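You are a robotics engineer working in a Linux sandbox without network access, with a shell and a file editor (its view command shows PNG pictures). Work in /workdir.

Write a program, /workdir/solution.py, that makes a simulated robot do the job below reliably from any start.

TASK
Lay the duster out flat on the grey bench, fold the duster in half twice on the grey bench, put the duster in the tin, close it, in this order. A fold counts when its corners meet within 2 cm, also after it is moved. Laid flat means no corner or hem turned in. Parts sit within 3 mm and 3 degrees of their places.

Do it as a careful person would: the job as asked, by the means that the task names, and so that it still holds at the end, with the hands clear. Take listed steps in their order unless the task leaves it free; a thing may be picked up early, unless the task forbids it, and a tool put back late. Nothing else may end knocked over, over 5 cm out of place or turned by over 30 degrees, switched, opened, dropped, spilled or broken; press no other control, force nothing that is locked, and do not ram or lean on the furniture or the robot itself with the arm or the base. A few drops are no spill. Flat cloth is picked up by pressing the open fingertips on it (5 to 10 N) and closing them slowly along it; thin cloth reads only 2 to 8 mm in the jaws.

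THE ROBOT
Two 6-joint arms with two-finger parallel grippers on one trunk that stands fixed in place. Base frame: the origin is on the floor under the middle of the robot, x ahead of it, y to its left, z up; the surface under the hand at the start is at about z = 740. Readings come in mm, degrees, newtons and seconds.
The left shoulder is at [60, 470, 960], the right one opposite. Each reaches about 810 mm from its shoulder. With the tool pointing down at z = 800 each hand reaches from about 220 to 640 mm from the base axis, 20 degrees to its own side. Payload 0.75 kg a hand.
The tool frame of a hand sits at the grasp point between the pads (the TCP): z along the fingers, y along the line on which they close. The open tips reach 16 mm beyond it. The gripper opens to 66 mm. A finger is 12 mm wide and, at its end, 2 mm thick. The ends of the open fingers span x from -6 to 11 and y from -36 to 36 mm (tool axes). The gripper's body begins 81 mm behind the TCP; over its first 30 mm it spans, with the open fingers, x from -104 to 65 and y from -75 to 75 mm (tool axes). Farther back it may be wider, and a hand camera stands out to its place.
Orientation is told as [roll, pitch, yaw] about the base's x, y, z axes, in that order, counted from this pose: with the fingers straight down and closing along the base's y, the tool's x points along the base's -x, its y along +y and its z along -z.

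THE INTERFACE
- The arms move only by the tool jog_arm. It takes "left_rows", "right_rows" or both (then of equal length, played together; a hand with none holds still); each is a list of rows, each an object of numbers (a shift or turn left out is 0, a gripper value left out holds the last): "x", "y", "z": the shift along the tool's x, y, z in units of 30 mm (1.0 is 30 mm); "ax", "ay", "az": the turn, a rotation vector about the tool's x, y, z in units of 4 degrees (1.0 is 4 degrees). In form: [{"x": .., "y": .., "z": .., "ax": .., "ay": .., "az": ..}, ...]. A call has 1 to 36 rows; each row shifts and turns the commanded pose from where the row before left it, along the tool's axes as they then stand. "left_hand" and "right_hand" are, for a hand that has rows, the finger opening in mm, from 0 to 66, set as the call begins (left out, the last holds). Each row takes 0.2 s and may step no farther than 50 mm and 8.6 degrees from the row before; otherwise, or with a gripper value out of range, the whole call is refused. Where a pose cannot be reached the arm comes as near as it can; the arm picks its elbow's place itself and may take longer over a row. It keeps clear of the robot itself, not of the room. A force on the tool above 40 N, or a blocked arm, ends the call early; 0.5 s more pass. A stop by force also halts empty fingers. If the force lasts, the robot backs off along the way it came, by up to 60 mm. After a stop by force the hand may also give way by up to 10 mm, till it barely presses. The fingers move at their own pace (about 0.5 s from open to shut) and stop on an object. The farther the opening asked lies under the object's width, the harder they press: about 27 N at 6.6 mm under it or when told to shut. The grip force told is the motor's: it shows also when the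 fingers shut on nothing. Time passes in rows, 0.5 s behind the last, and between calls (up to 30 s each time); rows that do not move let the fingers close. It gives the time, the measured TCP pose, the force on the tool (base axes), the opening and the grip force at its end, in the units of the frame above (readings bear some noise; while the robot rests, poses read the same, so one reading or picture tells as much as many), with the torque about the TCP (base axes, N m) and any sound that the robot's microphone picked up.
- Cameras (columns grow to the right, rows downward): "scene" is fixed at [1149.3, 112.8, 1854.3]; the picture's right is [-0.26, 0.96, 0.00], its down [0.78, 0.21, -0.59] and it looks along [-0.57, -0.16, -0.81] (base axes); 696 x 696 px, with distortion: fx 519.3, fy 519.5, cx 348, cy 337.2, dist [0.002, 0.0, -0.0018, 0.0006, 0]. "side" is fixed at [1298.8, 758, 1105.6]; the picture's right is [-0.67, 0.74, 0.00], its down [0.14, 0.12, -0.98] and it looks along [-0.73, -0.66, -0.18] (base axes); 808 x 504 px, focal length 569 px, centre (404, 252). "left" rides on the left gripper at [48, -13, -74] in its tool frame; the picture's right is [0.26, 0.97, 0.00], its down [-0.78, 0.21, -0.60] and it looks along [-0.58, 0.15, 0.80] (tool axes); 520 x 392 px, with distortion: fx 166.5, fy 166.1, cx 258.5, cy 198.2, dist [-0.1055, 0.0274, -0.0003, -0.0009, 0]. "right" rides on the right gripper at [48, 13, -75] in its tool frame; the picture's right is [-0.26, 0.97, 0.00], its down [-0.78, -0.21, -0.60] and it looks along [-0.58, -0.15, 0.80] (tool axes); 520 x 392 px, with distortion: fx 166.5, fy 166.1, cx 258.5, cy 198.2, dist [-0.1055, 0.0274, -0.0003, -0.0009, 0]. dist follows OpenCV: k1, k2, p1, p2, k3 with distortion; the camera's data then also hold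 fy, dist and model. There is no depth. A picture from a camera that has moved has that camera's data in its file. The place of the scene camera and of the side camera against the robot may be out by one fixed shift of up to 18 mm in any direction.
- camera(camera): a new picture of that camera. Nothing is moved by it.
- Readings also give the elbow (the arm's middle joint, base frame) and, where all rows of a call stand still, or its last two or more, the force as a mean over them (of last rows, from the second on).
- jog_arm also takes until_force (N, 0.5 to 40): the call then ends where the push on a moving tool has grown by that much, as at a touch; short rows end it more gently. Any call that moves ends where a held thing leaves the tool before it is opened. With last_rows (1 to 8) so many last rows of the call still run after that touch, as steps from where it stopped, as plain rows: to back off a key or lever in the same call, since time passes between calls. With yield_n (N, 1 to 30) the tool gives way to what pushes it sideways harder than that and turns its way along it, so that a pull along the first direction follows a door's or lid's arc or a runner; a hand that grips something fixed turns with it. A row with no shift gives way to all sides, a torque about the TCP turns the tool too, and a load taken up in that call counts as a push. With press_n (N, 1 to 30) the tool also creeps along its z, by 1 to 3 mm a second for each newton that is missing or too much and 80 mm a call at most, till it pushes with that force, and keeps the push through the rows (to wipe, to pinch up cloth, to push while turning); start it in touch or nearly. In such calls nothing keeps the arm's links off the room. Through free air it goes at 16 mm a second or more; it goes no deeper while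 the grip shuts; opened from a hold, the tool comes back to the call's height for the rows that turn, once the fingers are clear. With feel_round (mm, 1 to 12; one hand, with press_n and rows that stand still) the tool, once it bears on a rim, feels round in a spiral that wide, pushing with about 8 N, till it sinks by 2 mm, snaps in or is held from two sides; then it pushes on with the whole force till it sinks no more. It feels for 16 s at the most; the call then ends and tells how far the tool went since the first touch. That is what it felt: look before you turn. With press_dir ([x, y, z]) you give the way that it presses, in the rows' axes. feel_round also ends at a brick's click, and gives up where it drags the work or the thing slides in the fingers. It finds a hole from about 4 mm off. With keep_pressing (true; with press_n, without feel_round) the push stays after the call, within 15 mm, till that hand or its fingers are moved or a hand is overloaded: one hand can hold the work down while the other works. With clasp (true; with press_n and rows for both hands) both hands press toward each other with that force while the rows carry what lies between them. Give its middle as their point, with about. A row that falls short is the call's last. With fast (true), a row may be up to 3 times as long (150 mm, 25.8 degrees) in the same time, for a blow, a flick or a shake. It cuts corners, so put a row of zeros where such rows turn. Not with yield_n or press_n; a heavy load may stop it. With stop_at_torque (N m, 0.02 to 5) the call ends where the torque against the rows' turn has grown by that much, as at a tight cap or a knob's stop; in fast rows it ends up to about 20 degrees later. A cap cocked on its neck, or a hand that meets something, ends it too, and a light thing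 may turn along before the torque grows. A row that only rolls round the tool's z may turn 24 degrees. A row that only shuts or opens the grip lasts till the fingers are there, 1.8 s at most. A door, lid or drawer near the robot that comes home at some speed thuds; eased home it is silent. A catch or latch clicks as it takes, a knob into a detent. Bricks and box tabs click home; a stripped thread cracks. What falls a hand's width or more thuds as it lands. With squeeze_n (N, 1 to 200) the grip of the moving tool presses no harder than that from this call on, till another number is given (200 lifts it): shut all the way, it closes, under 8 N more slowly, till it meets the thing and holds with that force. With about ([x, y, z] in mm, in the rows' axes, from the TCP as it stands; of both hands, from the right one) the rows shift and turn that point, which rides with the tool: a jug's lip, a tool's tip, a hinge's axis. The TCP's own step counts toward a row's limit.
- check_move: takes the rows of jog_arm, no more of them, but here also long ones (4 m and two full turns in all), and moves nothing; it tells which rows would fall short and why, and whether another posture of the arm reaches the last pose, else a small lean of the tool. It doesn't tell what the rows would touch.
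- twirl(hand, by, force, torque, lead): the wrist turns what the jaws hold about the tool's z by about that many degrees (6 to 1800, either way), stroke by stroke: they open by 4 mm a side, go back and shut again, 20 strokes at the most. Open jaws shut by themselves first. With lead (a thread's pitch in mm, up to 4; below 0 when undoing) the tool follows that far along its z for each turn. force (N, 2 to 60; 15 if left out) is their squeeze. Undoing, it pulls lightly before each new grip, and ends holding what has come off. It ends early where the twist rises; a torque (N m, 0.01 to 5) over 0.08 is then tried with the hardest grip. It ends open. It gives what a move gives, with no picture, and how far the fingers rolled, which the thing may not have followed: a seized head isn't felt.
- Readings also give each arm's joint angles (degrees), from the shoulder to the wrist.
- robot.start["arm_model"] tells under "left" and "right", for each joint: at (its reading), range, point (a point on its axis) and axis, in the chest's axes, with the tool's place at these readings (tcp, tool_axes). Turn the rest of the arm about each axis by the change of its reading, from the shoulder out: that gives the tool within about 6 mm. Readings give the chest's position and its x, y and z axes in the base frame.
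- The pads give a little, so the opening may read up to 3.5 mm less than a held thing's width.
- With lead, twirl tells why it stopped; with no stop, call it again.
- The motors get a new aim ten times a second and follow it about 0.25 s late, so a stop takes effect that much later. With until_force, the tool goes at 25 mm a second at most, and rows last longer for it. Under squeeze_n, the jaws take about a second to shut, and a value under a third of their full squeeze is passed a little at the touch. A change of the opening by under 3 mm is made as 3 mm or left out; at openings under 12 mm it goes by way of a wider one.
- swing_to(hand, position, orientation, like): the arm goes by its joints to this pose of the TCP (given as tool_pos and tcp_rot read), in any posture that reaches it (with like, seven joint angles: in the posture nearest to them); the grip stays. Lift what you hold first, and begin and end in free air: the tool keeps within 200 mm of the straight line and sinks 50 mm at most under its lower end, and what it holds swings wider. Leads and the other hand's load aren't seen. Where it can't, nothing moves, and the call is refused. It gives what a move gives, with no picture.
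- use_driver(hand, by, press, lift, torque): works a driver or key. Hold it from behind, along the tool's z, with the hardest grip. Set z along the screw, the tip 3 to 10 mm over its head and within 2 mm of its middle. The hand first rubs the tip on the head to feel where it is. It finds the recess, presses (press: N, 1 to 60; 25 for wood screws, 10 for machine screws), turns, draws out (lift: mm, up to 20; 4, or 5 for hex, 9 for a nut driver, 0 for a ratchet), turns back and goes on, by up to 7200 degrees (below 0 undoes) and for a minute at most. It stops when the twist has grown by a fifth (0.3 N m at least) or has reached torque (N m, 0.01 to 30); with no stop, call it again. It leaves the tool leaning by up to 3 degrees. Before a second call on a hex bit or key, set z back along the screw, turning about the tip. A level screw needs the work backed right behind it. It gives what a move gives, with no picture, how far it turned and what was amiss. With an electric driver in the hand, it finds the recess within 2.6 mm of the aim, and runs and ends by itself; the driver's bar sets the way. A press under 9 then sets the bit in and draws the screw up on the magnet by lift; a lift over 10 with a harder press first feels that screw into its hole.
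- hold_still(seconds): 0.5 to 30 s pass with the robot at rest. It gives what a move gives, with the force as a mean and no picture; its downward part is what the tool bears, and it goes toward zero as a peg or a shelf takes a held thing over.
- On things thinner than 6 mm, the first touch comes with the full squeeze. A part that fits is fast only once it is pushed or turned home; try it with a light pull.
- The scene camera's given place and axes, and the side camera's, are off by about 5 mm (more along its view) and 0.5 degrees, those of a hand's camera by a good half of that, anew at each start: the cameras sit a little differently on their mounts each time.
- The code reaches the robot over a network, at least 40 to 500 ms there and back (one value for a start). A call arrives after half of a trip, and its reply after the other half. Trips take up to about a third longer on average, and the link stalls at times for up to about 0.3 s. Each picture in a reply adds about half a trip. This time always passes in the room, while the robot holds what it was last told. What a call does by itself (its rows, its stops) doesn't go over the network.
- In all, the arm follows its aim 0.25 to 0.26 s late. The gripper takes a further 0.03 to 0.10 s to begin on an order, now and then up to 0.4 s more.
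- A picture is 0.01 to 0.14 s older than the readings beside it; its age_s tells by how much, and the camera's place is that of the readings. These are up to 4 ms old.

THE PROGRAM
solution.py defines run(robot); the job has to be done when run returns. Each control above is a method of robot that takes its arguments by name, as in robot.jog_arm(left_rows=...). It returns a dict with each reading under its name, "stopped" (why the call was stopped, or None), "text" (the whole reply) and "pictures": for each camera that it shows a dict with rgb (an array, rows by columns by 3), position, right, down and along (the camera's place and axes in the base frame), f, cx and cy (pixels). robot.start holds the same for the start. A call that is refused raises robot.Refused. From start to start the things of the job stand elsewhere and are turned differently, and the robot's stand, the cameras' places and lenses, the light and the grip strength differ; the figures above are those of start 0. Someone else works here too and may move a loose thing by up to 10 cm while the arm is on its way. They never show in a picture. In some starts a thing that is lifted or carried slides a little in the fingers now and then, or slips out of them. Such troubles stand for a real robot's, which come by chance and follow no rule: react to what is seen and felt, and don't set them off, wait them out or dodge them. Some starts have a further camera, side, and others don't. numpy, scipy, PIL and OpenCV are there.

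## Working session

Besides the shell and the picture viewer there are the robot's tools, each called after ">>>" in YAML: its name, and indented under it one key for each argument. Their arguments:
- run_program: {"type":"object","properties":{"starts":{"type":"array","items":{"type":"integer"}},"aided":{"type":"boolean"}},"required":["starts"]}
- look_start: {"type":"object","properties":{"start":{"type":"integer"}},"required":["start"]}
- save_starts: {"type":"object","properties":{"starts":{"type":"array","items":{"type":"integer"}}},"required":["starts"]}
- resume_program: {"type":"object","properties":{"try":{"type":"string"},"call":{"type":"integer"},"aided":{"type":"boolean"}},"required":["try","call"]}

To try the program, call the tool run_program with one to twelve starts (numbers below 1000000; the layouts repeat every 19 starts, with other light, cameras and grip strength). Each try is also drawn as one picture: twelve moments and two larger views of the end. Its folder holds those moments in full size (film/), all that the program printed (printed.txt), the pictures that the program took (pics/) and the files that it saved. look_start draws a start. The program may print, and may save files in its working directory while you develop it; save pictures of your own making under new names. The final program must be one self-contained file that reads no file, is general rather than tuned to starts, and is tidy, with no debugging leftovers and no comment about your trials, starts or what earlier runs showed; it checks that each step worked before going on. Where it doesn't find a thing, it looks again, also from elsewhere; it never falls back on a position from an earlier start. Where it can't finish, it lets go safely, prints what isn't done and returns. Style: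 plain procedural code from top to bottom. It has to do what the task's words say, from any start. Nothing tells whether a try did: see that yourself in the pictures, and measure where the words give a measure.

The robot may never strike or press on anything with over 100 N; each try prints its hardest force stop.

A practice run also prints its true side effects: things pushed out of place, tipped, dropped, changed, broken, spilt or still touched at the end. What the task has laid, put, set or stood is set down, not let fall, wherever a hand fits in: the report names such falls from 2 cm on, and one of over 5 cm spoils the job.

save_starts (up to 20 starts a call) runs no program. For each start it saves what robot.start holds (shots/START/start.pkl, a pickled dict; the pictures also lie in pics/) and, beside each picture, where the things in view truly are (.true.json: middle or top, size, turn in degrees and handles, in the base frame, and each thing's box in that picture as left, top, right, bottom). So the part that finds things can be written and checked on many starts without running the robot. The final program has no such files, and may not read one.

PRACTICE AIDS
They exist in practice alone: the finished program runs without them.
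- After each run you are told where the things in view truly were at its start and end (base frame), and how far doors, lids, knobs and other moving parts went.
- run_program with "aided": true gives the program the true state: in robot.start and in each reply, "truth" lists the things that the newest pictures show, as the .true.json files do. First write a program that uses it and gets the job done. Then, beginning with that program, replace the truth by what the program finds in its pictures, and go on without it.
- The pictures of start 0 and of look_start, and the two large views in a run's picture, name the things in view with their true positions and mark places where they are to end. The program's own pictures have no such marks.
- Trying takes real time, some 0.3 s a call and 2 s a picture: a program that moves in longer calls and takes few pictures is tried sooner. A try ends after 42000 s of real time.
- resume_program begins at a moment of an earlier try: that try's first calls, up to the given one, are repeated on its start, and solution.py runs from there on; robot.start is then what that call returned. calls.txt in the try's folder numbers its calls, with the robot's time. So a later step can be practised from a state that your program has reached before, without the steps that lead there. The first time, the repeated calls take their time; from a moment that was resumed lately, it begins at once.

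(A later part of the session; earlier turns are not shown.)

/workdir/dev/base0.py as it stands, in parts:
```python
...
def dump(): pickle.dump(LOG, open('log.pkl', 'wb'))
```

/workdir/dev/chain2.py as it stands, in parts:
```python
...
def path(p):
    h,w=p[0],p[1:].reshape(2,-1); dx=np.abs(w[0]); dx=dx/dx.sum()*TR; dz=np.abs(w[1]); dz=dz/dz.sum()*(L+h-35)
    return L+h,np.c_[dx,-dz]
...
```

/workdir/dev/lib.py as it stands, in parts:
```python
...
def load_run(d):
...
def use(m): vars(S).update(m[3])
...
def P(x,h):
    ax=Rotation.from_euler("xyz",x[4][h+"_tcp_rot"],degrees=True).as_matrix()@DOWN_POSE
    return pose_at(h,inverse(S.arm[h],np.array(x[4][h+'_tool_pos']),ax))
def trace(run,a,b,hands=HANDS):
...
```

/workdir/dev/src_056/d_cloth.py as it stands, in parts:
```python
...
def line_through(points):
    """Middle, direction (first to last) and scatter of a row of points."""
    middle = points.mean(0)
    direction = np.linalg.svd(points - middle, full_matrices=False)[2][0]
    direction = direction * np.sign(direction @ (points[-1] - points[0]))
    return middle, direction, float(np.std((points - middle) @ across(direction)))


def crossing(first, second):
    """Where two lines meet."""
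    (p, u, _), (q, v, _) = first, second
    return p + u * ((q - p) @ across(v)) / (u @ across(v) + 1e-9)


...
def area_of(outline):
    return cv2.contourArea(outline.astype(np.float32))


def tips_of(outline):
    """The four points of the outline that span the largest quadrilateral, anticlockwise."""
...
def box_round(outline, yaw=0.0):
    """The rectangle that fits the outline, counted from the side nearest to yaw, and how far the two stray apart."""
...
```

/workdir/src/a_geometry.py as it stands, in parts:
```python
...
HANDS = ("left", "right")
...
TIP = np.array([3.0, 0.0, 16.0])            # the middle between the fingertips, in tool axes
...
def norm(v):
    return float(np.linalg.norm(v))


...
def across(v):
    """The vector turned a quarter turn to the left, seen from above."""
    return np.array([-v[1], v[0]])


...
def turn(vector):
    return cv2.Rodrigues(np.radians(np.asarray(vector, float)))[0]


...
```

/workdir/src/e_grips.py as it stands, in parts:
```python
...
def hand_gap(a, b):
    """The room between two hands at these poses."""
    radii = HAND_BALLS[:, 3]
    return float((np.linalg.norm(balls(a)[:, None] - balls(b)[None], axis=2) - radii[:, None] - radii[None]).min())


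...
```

View /workdir/pics/m.png

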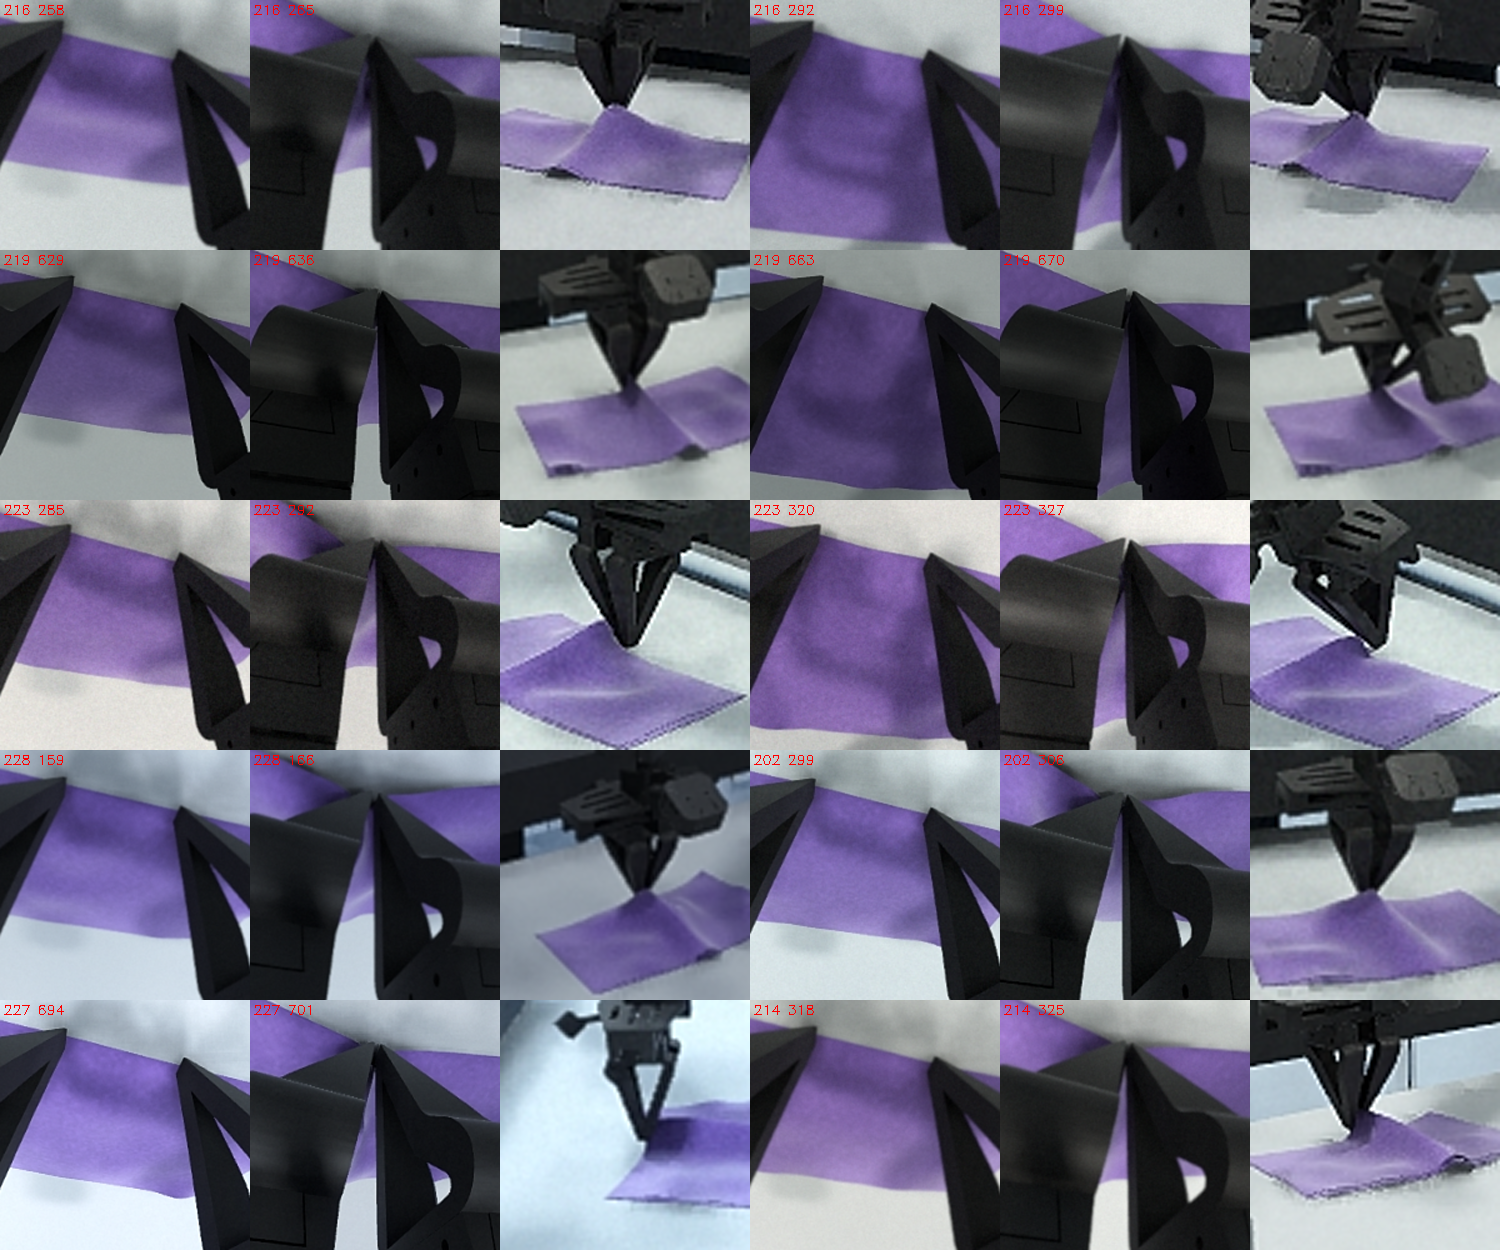

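```bash
cd /workdir; cat > dev/t75.py <<'E'
exec(open('/workdir/dev/lib.py').read())
R=pickle.load(open('dev/opens.pkl','rb')); out=[]
for r in R:
    o=r['o'].astype(float); a=area_of(o)/240**2
    if a<0.9: continue
    box,stray=box_round(o); tips=tips_of(o); short=np.linalg.norm(tips-np.roll(tips,1,0),axis=1).min()
    C=r['C']; sides=np.linalg.norm(C-np.roll(C,1,0),axis=1); dg=[norm(C[0]-C[2]),norm(C[1]-C[3])]
    # own measures against the outline's quadrilateral
    lines=[]
    idx=sorted(np.linalg.norm(o-t,axis=1).argmin() for t in tips); n=len(o)
    for k in range(4):
        i,j=idx[k],idx[(k+1)%4]; m=(j-i)%n; lines.append(line_through(o[(i+np.arange(int(.15*m),int(.85*m)))%n]))
    Q=np.array([crossing(lines[k-1],lines[k]) for k in range(4)])
    blunt=np.linalg.norm(o[:,None]-Q,axis=2).min(0).max()
    dent=np.max(np.min([abs((o-l[0])@across(l[1])) for l in lines],0))
    qs=np.linalg.norm(Q-np.roll(Q,1,0),axis=1)
    out.append((sides.min(),f"{r['run'][1:]}:{r['call']} true {sides.min():.0f} dg {min(dg):.0f}/{max(dg):.0f} z{C[:,2].max()-740:.0f} open {r['open']:.2f} | a{a:.2f} box {box[3]:.0f} {box[4]:.0f} stray {stray:.0f} short {short:.0f} | q {qs.min():.0f} skew {abs(norm(Q[0]-Q[2])-norm(Q[1]-Q[3])):.0f} blunt {blunt:.0f} dent {dent:.0f}",
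      dict(a=a,box=min(box[3:]),stray=stray,short=short,q=qs.min(),skew=abs(norm(Q[0]-Q[2])-norm(Q[1]-Q[3])),blunt=blunt,dent=dent,true=sides.min(),dg=min(dg),z=C[:,2].max()-740,open=r['open'])))
pickle.dump(out,open('dev/opens2.pkl','wb'))
print(len(out))
for t,s,m in sorted(out,key=lambda x:x[0]):
    if m['a']>0.955 and m['stray']<19 and (t<234 or m['stray']>=10 or m['short']<227 or m['box']<235): print(s)
E
python3 dev/t75.py
```

```text
362
56_start211:103 true 205 dg 320/345 z1 open 0.95 | a0.96 box 234 242 stray 17 short 218 | q 208 skew 23 blunt 7 dent 13
55_start183:163 true 205 dg 323/344 z5 open 0.96 | a0.97 box 233 242 stray 12 short 216 | q 219 skew 15 blunt 7 dent 5
48_start39:367 true 208 dg 319/343 z4 open 0.97 | a0.98 box 238 240 stray 17 short 220 | q 237 skew 12 blunt 13 dent 12
48_start39:391 true 208 dg 323/342 z3 open 0.98 | a0.99 box 238 240 stray 12 short 223 | q 235 skew 4 blunt 10 dent 7
57_start215:218 true 209 dg 310/338 z1 open 0.97 | a0.96 box 230 242 stray 17 short 221 | q 227 skew 12 blunt 22 dent 15
48_start41:169 true 211 dg 315/345 z3 open 1.00 | a0.99 box 237 242 stray 16 short 219 | q 231 skew 2 blunt 12 dent 10
57_start215:309 true 217 dg 315/345 z1 open 1.00 | a0.99 box 235 243 stray 17 short 212 | q 235 skew 1 blunt 19 dent 13
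48_start36:272 true 217 dg 302/343 z1 open 0.95 | a0.96 box 234 239 stray 17 short 210 | q 229 skew 28 blunt 14 dent 13
48_start36:110 true 218 dg 307/347 z3 open 0.96 | a0.96 box 236 236 stray 17 short 219 | q 232 skew 1 blunt 18 dent 13
48_start36:440 true 218 dg 323/338 z1 open 0.99 | a1.01 box 240 243 stray 15 short 226 | q 238 skew 12 blunt 21 dent 14
48_start36:134 true 218 dg 310/347 z4 open 0.97 | a0.97 box 236 238 stray 16 short 221 | q 231 skew 0 blunt 17 dent 13
48_start36:452 true 218 dg 324/338 z1 open 1.00 | a1.01 box 240 245 stray 16 short 226 | q 239 skew 15 blunt 20 dent 14
48_start36:122 true 219 dg 310/346 z4 open 0.97 | a0.97 box 236 237 stray 15 short 221 | q 232 skew 4 blunt 17 dent 13
56_start148:246 true 219 dg 334/342 z2 open 0.94 | a0.96 box 229 242 stray 11 short 214 | q 214 skew 17 blunt 7 dent 5
48_start36:428 true 219 dg 323/337 z1 open 1.00 | a1.01 box 239 243 stray 15 short 225 | q 239 skew 15 blunt 20 dent 14
57_start215:122 true 220 dg 308/345 z14 open 0.97 | a0.97 box 234 242 stray 19 short 221 | q 230 skew 4 blunt 20 dent 14
51_start44:332 true 220 dg 324/339 z3 open 1.00 | a1.01 box 241 241 stray 15 short 220 | q 238 skew 9 blunt 16 dent 11
51_start48:149 true 221 dg 323/336 z4 open 0.98 | a0.96 box 234 236 stray 10 short 218 | q 233 skew 23 blunt 17 dent 12
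48_start36:308 true 221 dg 319/346 z1 open 1.00 | a1.01 box 240 243 stray 16 short 215 | q 238 skew 4 blunt 17 dent 12
48_start36:284 true 222 dg 319/344 z1 open 1.00 | a1.01 box 239 244 stray 16 short 216 | q 237 skew 1 blunt 16 dent 12
57_start215:235 true 222 dg 314/349 z1 open 1.00 | a0.99 box 238 242 stray 18 short 217 | q 237 skew 2 blunt 20 dent 14
57_start215:321 true 222 dg 315/349 z1 open 1.00 | a1.00 box 238 244 stray 18 short 217 | q 237 skew 3 blunt 19 dent 13
48_start36:296 true 223 dg 317/345 z1 open 1.00 | a1.00 box 239 241 stray 16 short 215 | q 237 skew 4 blunt 17 dent 12
57_start215:424 true 223 dg 312/345 z1 open 0.99 | a0.99 box 234 244 stray 19 short 216 | q 231 skew 2 blunt 18 dent 13
48_start41:375 true 223 dg 320/344 z4 open 1.00 | a1.00 box 237 243 stray 15 short 219 | q 230 skew 5 blunt 13 dent 9
48_start41:351 true 223 dg 319/346 z4 open 1.00 | a1.00 box 239 243 stray 17 short 216 | q 232 skew 2 blunt 13 dent 10
48_start36:368 true 223 dg 321/341 z1 open 1.00 | a1.01 box 239 244 stray 16 short 221 | q 239 skew 6 blunt 18 dent 13
57_start215:259 true 224 dg 316/350 z1 open 1.00 | a1.01 box 241 243 stray 19 short 216 | q 239 skew 2 blunt 19 dent 14
56_start137:270 true 224 dg 325/346 z11 open 0.96 | a0.97 box 242 231 stray 14 short 220 | q 222 skew 16 blunt 15 dent 13
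48_start36:357 true 224 dg 317/340 z1 open 1.00 | a0.99 box 238 240 stray 16 short 219 | q 234 skew 4 blunt 18 dent 13
57_start215:247 true 224 dg 317/349 z1 open 1.00 | a1.00 box 240 242 stray 17 short 219 | q 238 skew 3 blunt 20 dent 14
48_start36:345 true 224 dg 318/340 z15 open 0.99 | a1.00 box 240 241 stray 17 short 224 | q 238 skew 3 blunt 17 dent 12
57_start215:333 true 225 dg 318/350 z1 open 1.00 | a1.01 box 240 244 stray 18 short 219 | q 239 skew 1 blunt 18 dent 13
51_start48:183 true 225 dg 319/349 z3 open 1.00 | a0.99 box 237 240 stray 16 short 220 | q 236 skew 1 blunt 15 dent 11
51_start43:330 true 225 dg 324/343 z1 open 0.98 | a0.98 box 235 241 stray 15 short 216 | q 235 skew 9 blunt 17 dent 12
51_start43:306 true 225 dg 324/343 z1 open 0.98 | a0.99 box 239 240 stray 16 short 217 | q 236 skew 6 blunt 15 dent 11
57_start215:436 true 225 dg 315/345 z1 open 0.99 | a0.99 box 236 244 stray 18 short 224 | q 231 skew 6 blunt 20 dent 14
55_start135:132 true 225 dg 323/348 z2 open 0.96 | a0.96 box 227 242 stray 15 short 218 | q 221 skew 4 blunt 13 dent 11
57_start215:345 true 226 dg 318/352 z1 open 1.00 | a1.01 box 241 244 stray 18 short 220 | q 239 skew 3 blunt 19 dent 13
48_start41:363 true 226 dg 315/349 z4 open 1.00 | a1.00 box 239 243 stray 18 short 219 | q 229 skew 11 blunt 10 dent 7
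57_start215:447 true 226 dg 315/346 z1 open 0.99 | a0.99 box 236 243 stray 18 short 218 | q 231 skew 3 blunt 19 dent 13
51_start48:161 true 227 dg 318/347 z5 open 0.97 | a0.98 box 236 239 stray 16 short 222 | q 234 skew 2 blunt 16 dent 11
56_start137:282 true 227 dg 324/346 z11 open 0.95 | a0.96 box 239 231 stray 14 short 222 | q 226 skew 17 blunt 13 dent 10
51_start44:408 true 227 dg 338/344 z5 open 0.99 | a0.98 box 235 243 stray 10 short 220 | q 229 skew 7 blunt 5 dent 8
56_start148:222 true 227 dg 338/342 z2 open 0.96 | a0.96 box 225 243 stray 14 short 221 | q 213 skew 15 blunt 6 dent 10
56_start148:307 true 227 dg 340/343 z2 open 0.95 | a0.96 box 229 242 stray 11 short 224 | q 224 skew 0 blunt 5 dent 15
57_start220:184 true 227 dg 335/344 z1 open 0.99 | a0.98 box 236 241 stray 11 short 220 | q 231 skew 5 blunt 6 dent 5
51_start48:171 true 227 dg 323/346 z1 open 1.00 | a0.99 box 237 240 stray 15 short 222 | q 237 skew 8 blunt 17 dent 12
51_start44:344 true 227 dg 319/349 z3 open 1.00 | a1.01 box 241 242 stray 18 short 221 | q 238 skew 9 blunt 14 dent 10
51_start44:356 true 227 dg 319/349 z3 open 1.00 | a1.01 box 241 242 stray 18 short 221 | q 239 skew 8 blunt 15 dent 11
57_start215:157 true 227 dg 315/352 z1 open 1.00 | a1.01 box 240 243 stray 18 short 220 | q 236 skew 2 blunt 19 dent 13
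56_start148:319 true 228 dg 339/346 z2 open 0.96 | a0.97 box 230 242 stray 10 short 223 | q 225 skew 7 blunt 4 dent 15
51_start52:230 true 228 dg 332/348 z10 open 0.97 | a0.96 box 234 238 stray 12 short 227 | q 230 skew 6 blunt 6 dent 9
57_start215:169 true 228 dg 316/352 z2 open 1.00 | a1.01 box 240 244 stray 18 short 221 | q 236 skew 2 blunt 19 dent 13
57_start215:145 true 228 dg 316/352 z1 open 1.00 | a1.01 box 240 244 stray 18 short 223 | q 235 skew 1 blunt 19 dent 13
56_start137:294 true 229 dg 333/345 z12 open 0.97 | a0.98 box 242 234 stray 13 short 222 | q 225 skew 8 blunt 16 dent 12
56_start211:182 true 229 dg 340/343 z6 open 1.00 | a0.99 box 238 242 stray 12 short 223 | q 229 skew 8 blunt 6 dent 13
57_start219:578 true 229 dg 337/344 z9 open 0.97 | a0.96 box 233 237 stray 10 short 224 | q 229 skew 2 blunt 11 dent 10
51_start50:335 true 229 dg 335/345 z1 open 0.99 | a0.99 box 237 242 stray 9 short 224 | q 232 skew 29 blunt 10 dent 8
51_start45:105 true 230 dg 336/342 z1 open 0.95 | a0.96 box 229 241 stray 10 short 225 | q 219 skew 1 blunt 5 dent 16
51_start52:253 true 230 dg 337/349 z10 open 0.97 | a0.98 box 236 239 stray 11 short 229 | q 232 skew 4 blunt 6 dent 8
56_start146:113 true 230 dg 330/349 z3 open 0.98 | a0.98 box 239 240 stray 16 short 225 | q 223 skew 25 blunt 9 dent 11
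57_start210:361 true 231 dg 326/347 z15 open 0.96 | a0.96 box 235 233 stray 17 short 212 | q 227 skew 21 blunt 9 dent 9
57_start228:461 true 231 dg 338/340 z3 open 0.97 | a0.96 box 233 239 stray 12 short 224 | q 229 skew 3 blunt 5 dent 10
51_start45:117 true 231 dg 337/343 z1 open 0.95 | a0.96 box 230 242 stray 8 short 226 | q 220 skew 2 blunt 4 dent 14
51_start48:682 true 231 dg 333/340 z3 open 0.97 | a0.97 box 235 238 stray 9 short 225 | q 232 skew 11 blunt 9 dent 7
57_start220:134 true 231 dg 338/340 z1 open 0.99 | a0.98 box 235 243 stray 8 short 226 | q 227 skew 3 blunt 7 dent 9
48_start37:223 true 231 dg 329/343 z4 open 0.98 | a0.97 box 238 239 stray 12 short 227 | q 233 skew 22 blunt 9 dent 9
48_start33:284 true 232 dg 339/341 z1 open 0.99 | a0.98 box 236 241 stray 9 short 228 | q 232 skew 3 blunt 7 dent 8
51_start48:693 true 232 dg 332/347 z5 open 0.95 | a0.98 box 235 240 stray 10 short 226 | q 234 skew 20 blunt 8 dent 6
57_start214:224 true 232 dg 336/337 z1 open 0.96 | a0.96 box 233 238 stray 8 short 225 | q 231 skew 5 blunt 7 dent 5
57_start216:195 true 232 dg 337/344 z1 open 0.96 | a0.98 box 237 239 stray 13 short 224 | q 229 skew 8 blunt 9 dent 8
51_start48:449 true 232 dg 333/343 z4 open 0.95 | a0.96 box 232 239 stray 10 short 219 | q 228 skew 5 blunt 6 dent 6
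51_start52:241 true 232 dg 332/349 z10 open 0.98 | a0.97 box 234 238 stray 9 short 229 | q 229 skew 9 blunt 6 dent 8
57_start212:524 true 232 dg 326/349 z9 open 0.96 | a0.96 box 235 238 stray 12 short 222 | q 227 skew 8 blunt 6 dent 8
51_start51:194 true 233 dg 340/343 z1 open 0.94 | a0.96 box 233 234 stray 7 short 228 | q 226 skew 5 blunt 2 dent 9
57_start214:236 true 233 dg 337/342 z2 open 0.98 | a0.97 box 235 239 stray 9 short 224 | q 233 skew 12 blunt 7 dent 5
55_start192:211 true 233 dg 343/344 z1 open 0.97 | a0.96 box 234 243 stray 19 short 228 | q 216 skew 9 blunt 4 dent 19
57_start227:631 true 233 dg 341/341 z5 open 1.00 | a1.00 box 240 242 stray 11 short 226 | q 231 skew 8 blunt 5 dent 13
57_start223:654 true 233 dg 330/349 z9 open 0.97 | a0.98 box 236 238 stray 12 short 224 | q 233 skew 7 blunt 10 dent 7
57_start210:385 true 234 dg 326/351 z15 open 1.00 | a0.98 box 237 236 stray 18 short 216 | q 233 skew 22 blunt 11 dent 9
48_start35:180 true 234 dg 337/348 z1 open 1.00 | a0.99 box 239 240 stray 11 short 229 | q 233 skew 4 blunt 7 dent 12
56_start148:331 true 234 dg 344/345 z2 open 0.97 | a0.98 box 231 243 stray 12 short 229 | q 228 skew 5 blunt 4 dent 10
57_start212:476 true 234 dg 341/344 z7 open 0.98 | a0.97 box 234 240 stray 7 short 229 | q 231 skew 8 blunt 9 dent 6
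56_start225:142 true 234 dg 337/348 z3 open 0.98 | a1.00 box 240 243 stray 11 short 228 | q 237 skew 10 blunt 7 dent 6
51_start53:214 true 235 dg 338/342 z1 open 0.97 | a0.96 box 235 237 stray 16 short 231 | q 214 skew 6 blunt 7 dent 19
57_start214:212 true 235 dg 334/344 z1 open 1.00 | a0.97 box 236 239 stray 11 short 229 | q 233 skew 18 blunt 8 dent 9
54_start73:212 true 235 dg 332/346 z1 open 0.99 | a1.00 box 242 241 stray 11 short 230 | q 231 skew 7 blunt 9 dent 8
48_start37:235 true 235 dg 330/347 z4 open 1.00 | a0.98 box 240 239 stray 11 short 229 | q 230 skew 25 blunt 7 dent 9
54_start59:111 true 235 dg 337/347 z5 open 0.98 | a0.97 box 234 240 stray 9 short 229 | q 223 skew 12 blunt 5 dent 12
55_start183:224 true 235 dg 337/347 z5 open 0.99 | a0.99 box 239 241 stray 12 short 228 | q 233 skew 19 blunt 8 dent 8
57_start214:646 true 235 dg 343/345 z6 open 1.00 | a0.99 box 241 238 stray 10 short 225 | q 236 skew 2 blunt 11 dent 9
57_start223:666 true 235 dg 330/348 z9 open 0.98 | a0.98 box 237 239 stray 12 short 227 | q 236 skew 5 blunt 11 dent 8
57_start212:452 true 236 dg 340/344 z7 open 1.00 | a0.97 box 235 237 stray 6 short 230 | q 233 skew 8 blunt 9 dent 7
51_start48:459 true 236 dg 336/349 z4 open 0.99 | a0.99 box 236 242 stray 10 short 224 | q 236 skew 7 blunt 7 dent 6
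57_start219:491 true 236 dg 328/350 z11 open 0.98 | a0.96 box 233 234 stray 8 short 228 | q 233 skew 37 blunt 16 dent 12
57_start210:373 true 236 dg 331/347 z15 open 0.99 | a0.99 box 239 240 stray 17 short 219 | q 233 skew 3 blunt 18 dent 13
57_start212:464 true 236 dg 343/343 z7 open 1.00 | a0.98 box 234 240 stray 7 short 232 | q 232 skew 12 blunt 9 dent 7
55_start202:241 true 237 dg 337/343 z8 open 1.00 | a1.00 box 243 240 stray 13 short 231 | q 227 skew 5 blunt 10 dent 8
54_start92:204 true 237 dg 330/353 z4 open 0.99 | a0.98 box 236 240 stray 10 short 232 | q 234 skew 24 blunt 3 dent 3
51_start54:89 true 237 dg 332/345 z1 open 0.96 | a0.96 box 228 240 stray 7 short 230 | q 223 skew 4 blunt 6 dent 5
51_start51:182 true 237 dg 339/346 z1 open 0.97 | a0.96 box 234 236 stray 6 short 231 | q 230 skew 7 blunt 2 dent 4
54_start69:97 true 237 dg 336/350 z4 open 0.97 | a0.98 box 240 235 stray 9 short 230 | q 234 skew 2 blunt 7 dent 7
57_start223:642 true 237 dg 330/346 z9 open 0.97 | a0.98 box 236 241 stray 13 short 228 | q 233 skew 5 blunt 11 dent 8
48_start42:336 true 237 dg 337/350 z8 open 0.96 | a0.98 box 239 236 stray 15 short 228 | q 232 skew 10 blunt 12 dent 10
51_start53:479 true 237 dg 338/342 z4 open 0.97 | a0.97 box 233 239 stray 10 short 232 | q 232 skew 12 blunt 9 dent 11
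57_start214:658 true 237 dg 343/347 z6 open 1.00 | a0.99 box 240 237 stray 12 short 225 | q 235 skew 2 blunt 11 dent 9
57_start210:397 true 238 dg 329/351 z15 open 1.00 | a0.99 box 238 238 stray 17 short 219 | q 237 skew 14 blunt 14 dent 11
56_start225:154 true 238 dg 336/349 z4 open 0.99 | a1.01 box 243 241 stray 10 short 231 | q 240 skew 7 blunt 10 dent 8
56_start148:139 true 238 dg 339/349 z6 open 0.98 | a0.98 box 236 239 stray 15 short 232 | q 230 skew 9 blunt 3 dent 12
56_start148:151 true 238 dg 338/346 z7 open 0.96 | a0.96 box 233 239 stray 15 short 233 | q 222 skew 5 blunt 4 dent 15
48_start42:324 true 238 dg 337/351 z8 open 0.98 | a0.98 box 240 236 stray 15 short 227 | q 232 skew 8 blunt 13 dent 10
54_start111:95 true 239 dg 334/353 z3 open 0.98 | a0.97 box 237 234 stray 6 short 232 | q 227 skew 9 blunt 6 dent 7
56_start148:163 true 239 dg 339/347 z7 open 0.97 | a0.97 box 233 240 stray 14 short 234 | q 225 skew 5 blunt 4 dent 15
54_start116:175 true 239 dg 329/352 z4 open 0.97 | a0.97 box 233 239 stray 9 short 233 | q 232 skew 25 blunt 4 dent 4
57_start219:346 true 239 dg 343/346 z14 open 1.00 | a1.00 box 241 240 stray 15 short 222 | q 239 skew 8 blunt 18 dent 15
57_start219:334 true 240 dg 342/348 z14 open 1.00 | a1.00 box 241 241 stray 16 short 221 | q 238 skew 10 blunt 19 dent 15
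57_start212:354 true 240 dg 335/352 z8 open 1.00 | a1.00 box 240 241 stray 11 short 234 | q 239 skew 12 blunt 9 dent 8
57_start212:365 true 240 dg 338/351 z8 open 1.00 | a1.01 box 240 243 stray 11 short 235 | q 239 skew 4 blunt 10 dent 10
54_start111:107 true 240 dg 332/354 z5 open 0.97 | a0.97 box 237 234 stray 9 short 229 | q 226 skew 14 blunt 6 dent 6
51_start43:452 true 241 dg 335/352 z2 open 0.95 | a0.96 box 232 236 stray 8 short 231 | q 232 skew 16 blunt 3 dent 6
48_start42:348 true 241 dg 343/349 z8 open 1.00 | a1.00 box 242 239 stray 11 short 233 | q 238 skew 4 blunt 9 dent 8
55_start145:269 true 241 dg 346/347 z11 open 1.00 | a1.02 box 244 242 stray 12 short 230 | q 241 skew 1 blunt 11 dent 9
57_start219:515 true 241 dg 340/349 z11 open 1.00 | a0.99 box 239 239 stray 9 short 225 | q 236 skew 19 blunt 14 dent 12
57_start219:503 true 241 dg 341/349 z11 open 1.00 | a0.99 box 238 239 stray 8 short 226 | q 238 skew 17 blunt 13 dent 12
57_start212:342 true 241 dg 337/351 z7 open 1.00 | a1.00 box 238 243 stray 10 short 235 | q 236 skew 7 blunt 9 dent 9
55_start145:293 true 242 dg 347/349 z11 open 1.00 | a1.02 box 243 242 stray 11 short 229 | q 241 skew 1 blunt 11 dent 8
55_start145:281 true 242 dg 345/348 z11 open 1.00 | a1.02 box 244 241 stray 11 short 229 | q 240 skew 2 blunt 10 dent 8
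57_start219:434 true 244 dg 346/350 z14 open 1.00 | a1.01 box 241 243 stray 11 short 226 | q 241 skew 10 blunt 14 dent 11
57_start219:527 true 244 dg 347/349 z11 open 1.00 | a1.00 box 241 241 stray 10 short 228 | q 239 skew 8 blunt 12 dent 11
57_start219:410 true 244 dg 347/348 z13 open 1.00 | a1.02 box 242 243 stray 12 short 228 | q 241 skew 7 blunt 15 dent 12
57_start219:422 true 245 dg 347/349 z13 open 1.00 | a1.02 box 243 243 stray 12 short 228 | q 242 skew 6 blunt 14 dent 12
```

```bash
cd /workdir; cat > dev/t76.py <<'E'
import pickle,glob,re,sys
import numpy as np
rows=[]; pulls=[]
for r in sys.argv[1:]:
  for d in sorted(glob.glob(f'/workdir/runs/{r}*')):
    try: log=pickle.load(open(d+'/log.pkl','rb'))
    except Exception: continue
    ev=[]
    for e in log:
        if e[0]=='mark' and e[2]=='flat': ev.append(('flat',))
        if e[0]!='say': continue
        m=re.search(r'(\d+)s\] SEE .* stray (\d+) area ([\d.]+)',e[2])
        if m: ev.append(('see',float(m[3]),int(m[2]),int(m[1])))
        elif ' pair ' in e[2]:
            m=re.search(r'pair (\S+) \w c(\d)/(\d+) \w c(\d)/(\d+)',e[2]); ev.append(('pair',m[1],(int(m[2])-int(m[4]))%2==1,max(int(m[3]),int(m[5]))))
        elif ' taut ' in e[2]: ev.append(('taut',float(e[2].split()[-1])))
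        elif ' smooth ' in e[2]: ev.append(('pull',))
    for i,e in enumerate(ev):
        if e[0]=='pair' and i and ev[i-1][0]=='see' and i+2<len(ev) and ev[i+1][0]=='taut' and ev[i+2][0]=='see':
            j=i+2; A=[ev[j][1]]
            while j+2<len(ev) and ev[j+1][0]=='pull' and ev[j+2][0]=='see': j+=2; A.append(ev[j][1])
            if j+1>=len(ev): continue
            rows.append((ev[i-1][1],i>1 and ev[i-2][0]=='pull',e[1]=='0.0',e[2],e[3],A[0],max(A),len(A)-1,ev[j+1][0]=='flat',ev[i+1][1]))
R=np.array(rows,float); print(len(R))
for lo,hi in ((0,.4),(.4,.5),(.5,.6),(.6,.7),(.7,.8),(.8,.9),(.9,1.1)):
    for p in (0,1):
        q=R[(R[:,0]>=lo)&(R[:,0]<hi)&(R[:,1]==p)]
        if len(q): print(f'{lo}-{hi} pulled={p} n={len(q)} goodpick {np.mean((q[:,3]>0)&(q[:,4]<20)):.2f} after {q[:,5].mean():.2f} best {q[:,6].mean():.2f} >.9 {np.mean(q[:,6]>.9):.2f} flat {q[:,8].mean():.2f} <.55 {np.mean(q[:,6]<.55):.2f}')
print('by first area after lay, where pulled')
for lo,hi in ((.5,.6),(.6,.7),(.7,.8),(.8,.9),(.9,1.1)):
    a=R[(R[:,5]>=lo)&(R[:,5]<hi)]; q=a[a[:,7]>0]
    print(lo,hi,len(a),'pulled',len(q),f'best {q[:,6].mean():.2f} >.8 {np.mean(q[:,6]>.8):.2f} >.9 {np.mean(q[:,6]>.9):.2f} flat {q[:,8].mean():.2f} pulls {q[:,7].mean():.1f}')
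print('by direction, good picks')
for n in (0,1):
  for lo,hi in ((0,.55),(.55,.8),(.8,1.1)):
    q=R[(R[:,2]==n)&(R[:,3]>0)&(R[:,4]<20)&(R[:,0]>=lo)&(R[:,0]<hi)]; print('near' if n else 'far',lo,len(q),f'after {q[:,5].mean():.2f} best {q[:,6].mean():.2f} flat {q[:,8].mean():.2f} taut {np.median(q[:,9]):.0f}')
print('by pick in heaps')
h=R[R[:,0]<.55]
for name,m in (('adj good',(h[:,3]>0)&(h[:,4]<20)),('adj off',(h[:,3]>0)&(h[:,4]>=20)),('diag good',(h[:,3]==0)&(h[:,4]<20)),('diag off',(h[:,3]==0)&(h[:,4]>=20))):
    q=h[m]; print(name,len(q),f'after {q[:,5].mean():.2f} best {q[:,6].mean():.2f} >.6 {np.mean(q[:,6]>.6):.2f}')
E
python3 dev/t76.py 048 051 054 055 056 057
```

```text
306
0-0.4 pulled=0 n=67 goodpick 0.36 after 0.48 best 0.51 >.9 0.10 flat 0.07 <.55 0.72
0.4-0.5 pulled=0 n=91 goodpick 0.57 after 0.60 best 0.68 >.9 0.35 flat 0.20 <.55 0.43
0.5-0.6 pulled=0 n=33 goodpick 0.67 after 0.65 best 0.75 >.9 0.33 flat 0.18 <.55 0.27
0.5-0.6 pulled=1 n=1 goodpick 1.00 after 0.51 best 0.51 >.9 0.00 flat 0.00 <.55 1.00
0.6-0.7 pulled=0 n=16 goodpick 0.62 after 0.71 best 0.83 >.9 0.50 flat 0.25 <.55 0.06
0.6-0.7 pulled=1 n=5 goodpick 0.20 after 0.73 best 0.90 >.9 0.60 flat 0.40 <.55 0.00
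0.7-0.8 pulled=0 n=17 goodpick 0.82 after 0.76 best 0.87 >.9 0.59 flat 0.47 <.55 0.06
0.7-0.8 pulled=1 n=4 goodpick 0.75 after 0.69 best 0.76 >.9 0.25 flat 0.00 <.55 0.25
0.8-0.9 pulled=0 n=2 goodpick 1.00 after 0.76 best 0.98 >.9 1.00 flat 0.50 <.55 0.00
0.8-0.9 pulled=1 n=16 goodpick 0.75 after 0.78 best 0.90 >.9 0.69 flat 0.44 <.55 0.00
0.9-1.1 pulled=1 n=54 goodpick 0.76 after 0.82 best 0.94 >.9 0.78 flat 0.30 <.55 0.00
by first area after lay, where pulled
0.5 0.6 38 pulled 7 best 0.92 >.8 0.86 >.9 0.71 flat 0.43 pulls 4.1
0.6 0.7 53 pulled 34 best 0.90 >.8 0.82 >.9 0.59 flat 0.32 pulls 4.0
0.7 0.8 61 pulled 43 best 0.95 >.8 0.93 >.9 0.79 flat 0.40 pulls 3.3
0.8 0.9 48 pulled 43 best 0.98 >.8 1.00 >.9 0.95 flat 0.47 pulls 3.1
0.9 1.1 27 pulled 27 best 1.00 >.8 1.00 >.9 1.00 flat 0.59 pulls 2.4
by direction, good picks
far 0 71 after 0.65 best 0.77 flat 0.32 taut 206
far 0.55 19 after 0.69 best 0.80 flat 0.26 taut 218
far 0.8 24 after 0.79 best 0.92 flat 0.33 taut 220
near 0 19 after 0.57 best 0.64 flat 0.11 taut 188
near 0.55 18 after 0.81 best 0.94 flat 0.44 taut 215
near 0.8 31 after 0.84 best 0.98 flat 0.48 taut 218
by pick in heaps
adj good 90 after 0.63 best 0.74 >.6 0.66
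adj off 34 after 0.55 best 0.59 >.6 0.41
diag good 20 after 0.45 best 0.47 >.6 0.15
diag off 36 after 0.45 best 0.45 >.6 0.11
```

```bash
cd /workdir; python3 - <<'E'
exec(open('dev/lib.py').read())
trace('057_start227',224,235); print(); trace('057_start217',50,60)
for run,n in (('057_start227',233),('057_start217',57)):
    log=load_run(run); use([e for e in log if e[0]=='mark'][0]); e=[e for e in log if e[0]=='call' and e[1]==n][0]; print(e[4]['stopped'], hand_gap(P(e,'left'),P(e,'right')), e[4]['left_wrist_force'], len(e[3]['left_rows']))
E
```

```text
224 292s l [272.9 -63.3  -0.6] yaw-31 z[11.2 -6.7] F9 g32.9 r [426.3  -0.5   1.1] yaw33 z[11.   7.4] F9 g34.4  
225 293s l [273.  -63.1  -0.6] yaw-31 z[11.2 -6.7] F10 g23.8 r [426.4  -0.4   1.1] yaw33 z[11.   7.4] F9 g22.5  
226 294s l [272.8 -63.7  -0.6] yaw-31 z[11.3 -6.8] F9 g15.5 r [426.7  -0.2   1.1] yaw33 z[11.1  7.4] F8 g13.1  
227 296s l [273.4 -64.5  -0.4] yaw-31 z[11.5 -6.8] F2 g5.2 r [427.2  -0.6   1.2] yaw33 z[11.   7.4] F4 g5.9 stopped in row 1 (left hand): the held thing left the tool; the commanded pose is now the measured one ['stopped in row 1 (left hand): the held thing left the tool; the commanded pose is now the measured one']
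228 298s l [272.6 -63.8  14.8] yaw-31 z[11.2 -6.7] F-3 g2.5 r [427.4  -1.2  17.1] yaw33 z[11.   7.3] F-2 g2.2  
229 301s l [336.8  -6.3 159.7] yaw-62 z[  6.3 -14.6] F-0 g2.3 r [428.3 -38.6 160.2] yaw-19 z[8.1 0.8] F-3 g2.2  ['left hand out of reach, approached as far as the arm can: row 12 (row 12: the arm would meet the other arm; short by 9.0 mm and 3.0 degrees)']
230 302s l [334.6  -3.9 164.3] yaw-62 z[  5.9 -15. ] F-1 g2.3 r [429.1 -37.4 163.1] yaw-19 z[8.5 1.4] F0 g2.2  ['right hand out of reach, approached as far as the arm can: row 1 (row 1: the arm would meet the other arm; short by 3.0 mm and 0.0 degrees)']
231 302s l [334.4   0.  165.2] yaw-62 z[  5.9 -15. ] F-1 g2.3 r [430.8 -41.3 164.1] yaw-19 z[8.6 1.5] F2 g2.2  
232 304s l [332.8   2.  164.1] yaw-63 z[  5.8 -14.9] F-1 g2.3 r [429.6 -44.1 165. ] yaw-19 z[8.6 1.6] F-0 g2.2  
233 305s l [332.7   2.3 164. ] yaw-63 z[  5.8 -14.9] F-1 g2.3 r [429.4 -44.9 165.1] yaw-19 z[8.6 1.4] F-0 g2.2 stopped in row 3 (left hand): the arm was blocked (hand on the other arm); the commanded pose is now the measured one ['stopped in row 3 (left hand): the arm was blocked (hand on the other arm); the commanded pose is now the measured one']
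234 cam scene [[451, -57, 884], [454, 11, 741], [258, 87, 776], [316, 9, 888]]
235 309s l [525.7  20.3 134.7] yaw-93 z[ -2.7 -36.2] F2 g2.3 r [525.1 -19.7 133. ] yaw-91 z[-0.1 28.2] F2 g2.2  

50 84s l [339.1  48.   -0.3] yaw4 z[12.4  0.2] F8 g56.0 r [461.6 -36.3   0.7] yaw-25 z[11.8 -4.9] F8 g56.3  ["right hand out of reach, approached as far as the arm can: row 1 (row 1: the arm would meet the robot's body; short by 0.0 mm and 0.0 degrees)"]
51 85s l [339.4  48.   -0.1] yaw4 z[12.4  0.2] F8 g56.0 r [461.6 -36.3   0.7] yaw-25 z[11.8 -4.9] F8 g56.3  ["right hand out of reach, approached as far as the arm can: row 1 (row 1: the arm would meet the robot's body; short by 0.0 mm and 0.0 degrees)"]
52 86s l [339.6  46.8  -0.2] yaw4 z[12.6  0. ] F9 g44.1 r [461.9 -35.8   0.5] yaw-25 z[11.8 -5. ] F9 g45.5  
53 88s l [339.5  45.9  -0.2] yaw4 z[12.7  0. ] F8 g32.8 r [461.9 -36.    0.4] yaw-25 z[11.7 -5.1] F9 g33.9  
54 89s l [340.2  44.6   0.1] yaw4 z[12.9 -0.4] F6 g23.8 r [461.5 -36.9   1. ] yaw-25 z[11.5 -5.3] F1 g24.1 stopped in row 1 (left hand): the held thing left the tool; the commanded pose is now the measured one ['stopped in row 1 (left hand): the held thing left the tool; the commanded pose is now the measured one']
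55 91s l [341.3  42.7   0.8] yaw4 z[13.1 -0.7] F7 g15.1 r [463.7 -35.3   0.8] yaw-25 z[12.1 -5. ] F4 g15.1  
56 93s l [342.8  41.8   0.5] yaw4 z[13.5 -1. ] F5 g7.8 r [463.9 -35.2   0.5] yaw-25 z[12.1 -5. ] F5 g6.1  
57 94s l [342.7  42.    0.2] yaw4 z[13.4 -0.8] F2 g2.6 r [463.4 -35.7   1.2] yaw-25 z[11.9 -5.3] F1 g0.0 stopped in row 3 (left hand): the arm was blocked (arm near the other arm); the commanded pose is now the measured one ['stopped in row 3 (left hand): the arm was blocked (arm near the other arm); the commanded pose is now the measured one']
58 96s l [342.7  41.9   0.4] yaw4 z[13.4 -0.8] F2 g2.6 r [455.3 -48.8   0.4] yaw-25 z[10.3 -5.8] F2 g55.7  
59 97s l [342.8  41.9   0.5] yaw4 z[13.4 -0.8] F1 g2.6 r [455.9 -43.6   5.7] yaw-25 z[10.6 -5.2] F-3 g55.7  
60 98s l [342.8  41.8   0.6] yaw4 z[13.4 -0.8] F1 g2.6 r [455.3 -41.7   6.5] yaw-25 z[10.6 -4.8] F-3 g55.7  
stopped in row 3 (left hand): the arm was blocked (hand on the other arm); the commanded pose is now the measured one -21.777723720275823 [-1.0, 0.3, -1.0] 3
stopped in row 3 (left hand): the arm was blocked (arm near the other arm); the commanded pose is now the measured one 3.4498984698403348 [-0.2, 0.9, 1.5] 5
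```

```bash
cd /workdir; cat > dev/t77.py <<'E'
exec(open('/workdir/dev/lib.py').read())
import os,re
for r in sys.argv[1:]:
  for d in sorted(glob.glob(f'/workdir/runs/{r}*')):
    if not os.path.exists(d+'/log.pkl'): continue
    log=pickle.load(open(d+'/log.pkl','rb')); ms=[e for e in log if e[0]=='mark']
    use(ms[0]); prev=None; ctx=''
    for e in log:
        if e[0]=='say': ctx=e[2].split('] ')[1][:28]
        if e[0]=='mark': ctx2=e[2]
        if e[0]!='call' or e[2]!='jog_arm': continue
        try: now={h:P(e,h) for h in HANDS}
        except Exception: prev=None; continue
        if prev is not None:
            n=max(len(e[3].get(h+'_rows',[])) for h in HANDS); p={h:(prev[h][0]-prev[h][1]@TIP,prev[h][1]) for h in HANDS}; G=[]
            for k in range(n):
                for h in HANDS:
                    rows=e[3].get(h+'_rows')
                    if rows:
                        g=lambda *ks: np.array([rows[k].get(x,0.) for x in ks]); p[h]=(p[h][0]+p[h][1]@g('x','y','z')*30,p[h][1]@turn(g('ax','ay','az')*4))
                G.append(hand_gap(*[(p[h][0]+p[h][1]@TIP,p[h][1]) for h in HANDS]))
            other='other arm' in e[4]['text']
            if (min(G)<2 and n>3) or other: print(d[-12:],e[1],f'n{n} min {min(G):.0f} start {hand_gap(*prev.values()):.0f} end {hand_gap(*now.values()):.0f}','OTHER' if other else '', '|',ctx)
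        prev=now
E
python3 dev/t77.py 051 055 056 057 | head -80
```

```text
/051_start43 113 n15 min -4 start 518 end 27  | pair 180.0 r c2/5 l c1/50
/051_start43 296 n10 min 2 start 519 end 31  | smooth 310.6 318.2
/051_start43 331 n10 min -9 start 517 end 17  | pair 0.0 l c0/3 r c3/3
/051_start43 367 n11 min -1 start 518 end 25  | pair 180.0 r c2/7 l c1/5
/051_start43 406 n10 min -18 start 520 end 21  | smooth 294.1 289.1
/051_start43 418 n10 min -0 start 516 end 21  | smooth 339.3 303.7
/051_start43 464 n10 min -4 start 520 end 22  | SEE [239 241
/051_start43 556 n10 min -15 start 516 end 15  | SEE [122 201
/051_start44 236 n10 min -1 start 519 end 18  | smooth 305.9 293.8
/051_start44 260 n10 min 1 start 514 end 29  | smooth 307.5 332.7
/051_start44 389 n9 min -5 start 34 end 4  | length 160.0
/051_start46 40 n10 min -1 start 511 end 20  | pair 180.0 r c3/6 l c0/26
/051_start46 47 n10 min -1 start 520 end 20  | pair 180.0 r c3/6 l c0/27
/051_start46 116 n13 min -4 start 516 end 15  | pair 180.0 r c2/9 l c0/57
/051_start46 158 n9 min -1 start 38 end 8  | length 126.0
/051_start46 247 n9 min -4 start 517 end 16  | pair 0.0 l c0/20 r c2/75
/051_start46 275 n13 min 0 start 75 end 17  | length 136.0
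/051_start46 283 n9 min -25 start 14 end 5  | length 136.0
/051_start46 291 n22 min -14 start 514 end 16  | pair 0.0 l c1/18 r c2/8
/051_start46 332 n9 min -4 start 33 end 2  | length 162.0
/051_start46 402 n12 min -0 start 518 end 21  | pair 180.0 r c2/4 l c0/3
/051_start46 430 n9 min 1 start 39 end 8  | length 126.0
/051_start46 438 n11 min -2 start 518 end 25  | pair 180.0 r c2/7 l c0/45
/051_start46 477 n9 min 2 start 38 end 7  | length 130.0
/051_start46 527 n9 min -10 start 518 end 14  | smooth 237.9 266.4
/051_start46 588 n9 min 0 start 518 end 18  | smooth 334.9 303.8
/051_start46 623 n10 min -2 start 519 end 17  | pair 180.0 r c1/7 l c0/7
/051_start46 653 n9 min -11 start 28 end 5  | length 182.0
/051_start46 673 n10 min 1 start 519 end 24  | smooth 353.3 310.8
/051_start46 752 n11 min 0 start 518 end 30  | pair 180.0 r c1/11 l c0/8
/051_start47 110 n10 min 1 start 515 end 17  | pair 180.0 r c1/5 l c0/17
/051_start47 153 n10 min -18 start 520 end 23  | smooth 310.3 258.9
/051_start47 164 n9 min -1 start 517 end 17  | smooth 324.9 254.9
/051_start47 175 n9 min -20 start 516 end 16  | smooth 296.2 324.8
/051_start47 197 n10 min -10 start 516 end 30  | smooth 315.5 344.7
/051_start47 221 n10 min -2 start 518 end 27  | SEE [236 239
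/051_start48 103 n21 min -4 start 21 end 42  | pair 0.0 l c3/2 r c0/30
/051_start48 256 n11 min -22 start 516 end 22  | pair 0.0 l c2/2 r c3/7
/051_start48 273 n21 min -19 start 26 end 52  | pair 0.0 l c2/2 r c3/7
/051_start48 406 n9 min -8 start 31 end 3  | length 158.0
/051_start48 411 n4 min 2 start 2 end 10  | length 158.0
/051_start48 652 n9 min -0 start 39 end 3  | length 164.0
/051_start49 70 n9 min -16 start 23 end -3  | length 176.0
/051_start49 71 n4 min -3 start -3 end -3  | length 176.0
/051_start49 75 n4 min -4 start -4 end -0  | length 176.0
/051_start49 76 n12 min 0 start -0 end 519  | length 176.0
/051_start49 114 n10 min -2 start 516 end 15  | pair 180.0 r c2/19 l c3/7
/051_start49 139 n11 min -9 start 68 end 9  | length 174.0
/051_start49 142 n4 min -10 start 9 end 3  | length 174.0
/051_start49 143 n4 min 2 start 3 end 3  | length 174.0
/051_start49 147 n9 min -35 start 3 end 4  | length 174.0
/051_start49 152 n4 min 1 start 2 end 3  | length 174.0
/051_start49 184 n9 min 1 start 39 end 6  | length 208.0
/051_start49 265 n11 min -3 start 519 end 24  | smooth 332.9 276.7
/051_start49 406 n12 min -0 start 517 end 18  | SEE [125 223
/051_start50 194 n10 min -2 start 521 end 14  | SEE [121 167
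/051_start50 671 n9 min -14 start 25 end 2  | length 178.0
/051_start50 676 n4 min 1 start 2 end 5  | length 178.0
/051_start51 571 n11 min -1 start 516 end 34  | pair 0.0 l c1/8 r c2/8
/051_start51 633 n18 min 2 start 42 end 46  | pair 0.0 l c0/9 r c1/4
/051_start52 113 n13 min -10 start 71 end 7  | length 112.0
/051_start52 117 n4 min 1 start 2 end 7  | length 112.0
/051_start52 121 n9 min -21 start 11 end -2  | length 112.0
/051_start52 122 n4 min -2 start -2 end -2  | length 112.0
/051_start52 126 n4 min -5 start -3 end -3  | length 112.0
/051_start52 127 n12 min -2 start -3 end 519  | length 112.0
/051_start52 188 n19 min -2 start 30 end 19  | pair 180.0 r c1/8 l c2/4
/051_start52 191 n11 min -2 start 23 end 14  | length 160.0
/051_start52 194 n4 min -1 start 14 end 6  | length 160.0
/051_start52 199 n10 min -35 start 12 end -3  | length 160.0
/051_start52 200 n4 min -3 start -3 end -3  | length 160.0
/051_start52 204 n4 min -3 start -4 end -3  | length 160.0
/051_start52 205 n12 min -3 start -3 end 512  | length 160.0
/051_start52 363 n9 min -13 start 27 end 3  | length 178.0
/051_start52 568 n9 min -9 start 29 end 4  | length 172.0
/051_start52 573 n4 min 1 start 2 end 5  | length 172.0
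/051_start53 177 n9 min -2 start 37 end 3  | length 150.0
/051_start53 370 n11 min -0 start 518 end 16  | SEE [123 163
/051_start53 424 n9 min -4 start 35 end 1  | length 180.0
/051_start53 425 n4 min 1 start 1 end -1  | length 180.0
```

```bash
cd /workdir; python3 dev/t77.py 048 051 054 055 056 057 > /tmp/t77.txt; grep OTHER /tmp/t77.txt | head -50; awk '{ if ($5<-24) print }' /tmp/t77.txt | head -40; wc -l /tmp/t77.txt
```

```text
/048_start34 217 n9 min -3 start 31 end 4 OTHER | length 156.0
057_start217 57 n5 min 3 start 3 end 3 OTHER | pair 180.0 r c3/7 l c0/26
057_start217 61 n2 min 7 start 9 end 9 OTHER | pinch [0.0, 2.6]
057_start227 229 n23 min -29 start 28 end -29 OTHER | pair 0.0 l c3/2 r c0/5
057_start227 230 n2 min -30 start -29 end -28 OTHER | pair 0.0 l c3/2 r c0/5
057_start227 233 n3 min -21 start -22 end -22 OTHER | pair 0.0 l c3/2 r c0/5
/048_start32 377 n9 min -26 start 13 end 4  | length 172.0
/051_start46 283 n9 min -25 start 14 end 5  | length 136.0
/051_start49 147 n9 min -35 start 3 end 4  | length 174.0
/051_start52 199 n10 min -35 start 12 end -3  | length 160.0
054_start130 287 n9 min -28 start 9 end 5  | length 162.0
055_start187 163 n9 min -31 start 8 end 2  | length 146.0
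055_start187 279 n9 min -32 start 6 end -0  | length 140.0
056_start142 228 n15 min -25 start 111 end 4  | length 82.0
056_start142 236 n9 min -27 start 5 end 1  | length 82.0
057_start214 509 n9 min -28 start 8 end 4  | length 104.0
057_start215 393 n9 min -28 start 8 end 4  | length 154.0
057_start227 205 n11 min -34 start 521 end 30  | pair 0.0 l c3/2 r c0/5
057_start227 229 n23 min -29 start 28 end -29 OTHER | pair 0.0 l c3/2 r c0/5
057_start227 230 n2 min -30 start -29 end -28 OTHER | pair 0.0 l c3/2 r c0/5
276 /tmp/t77.txt
```

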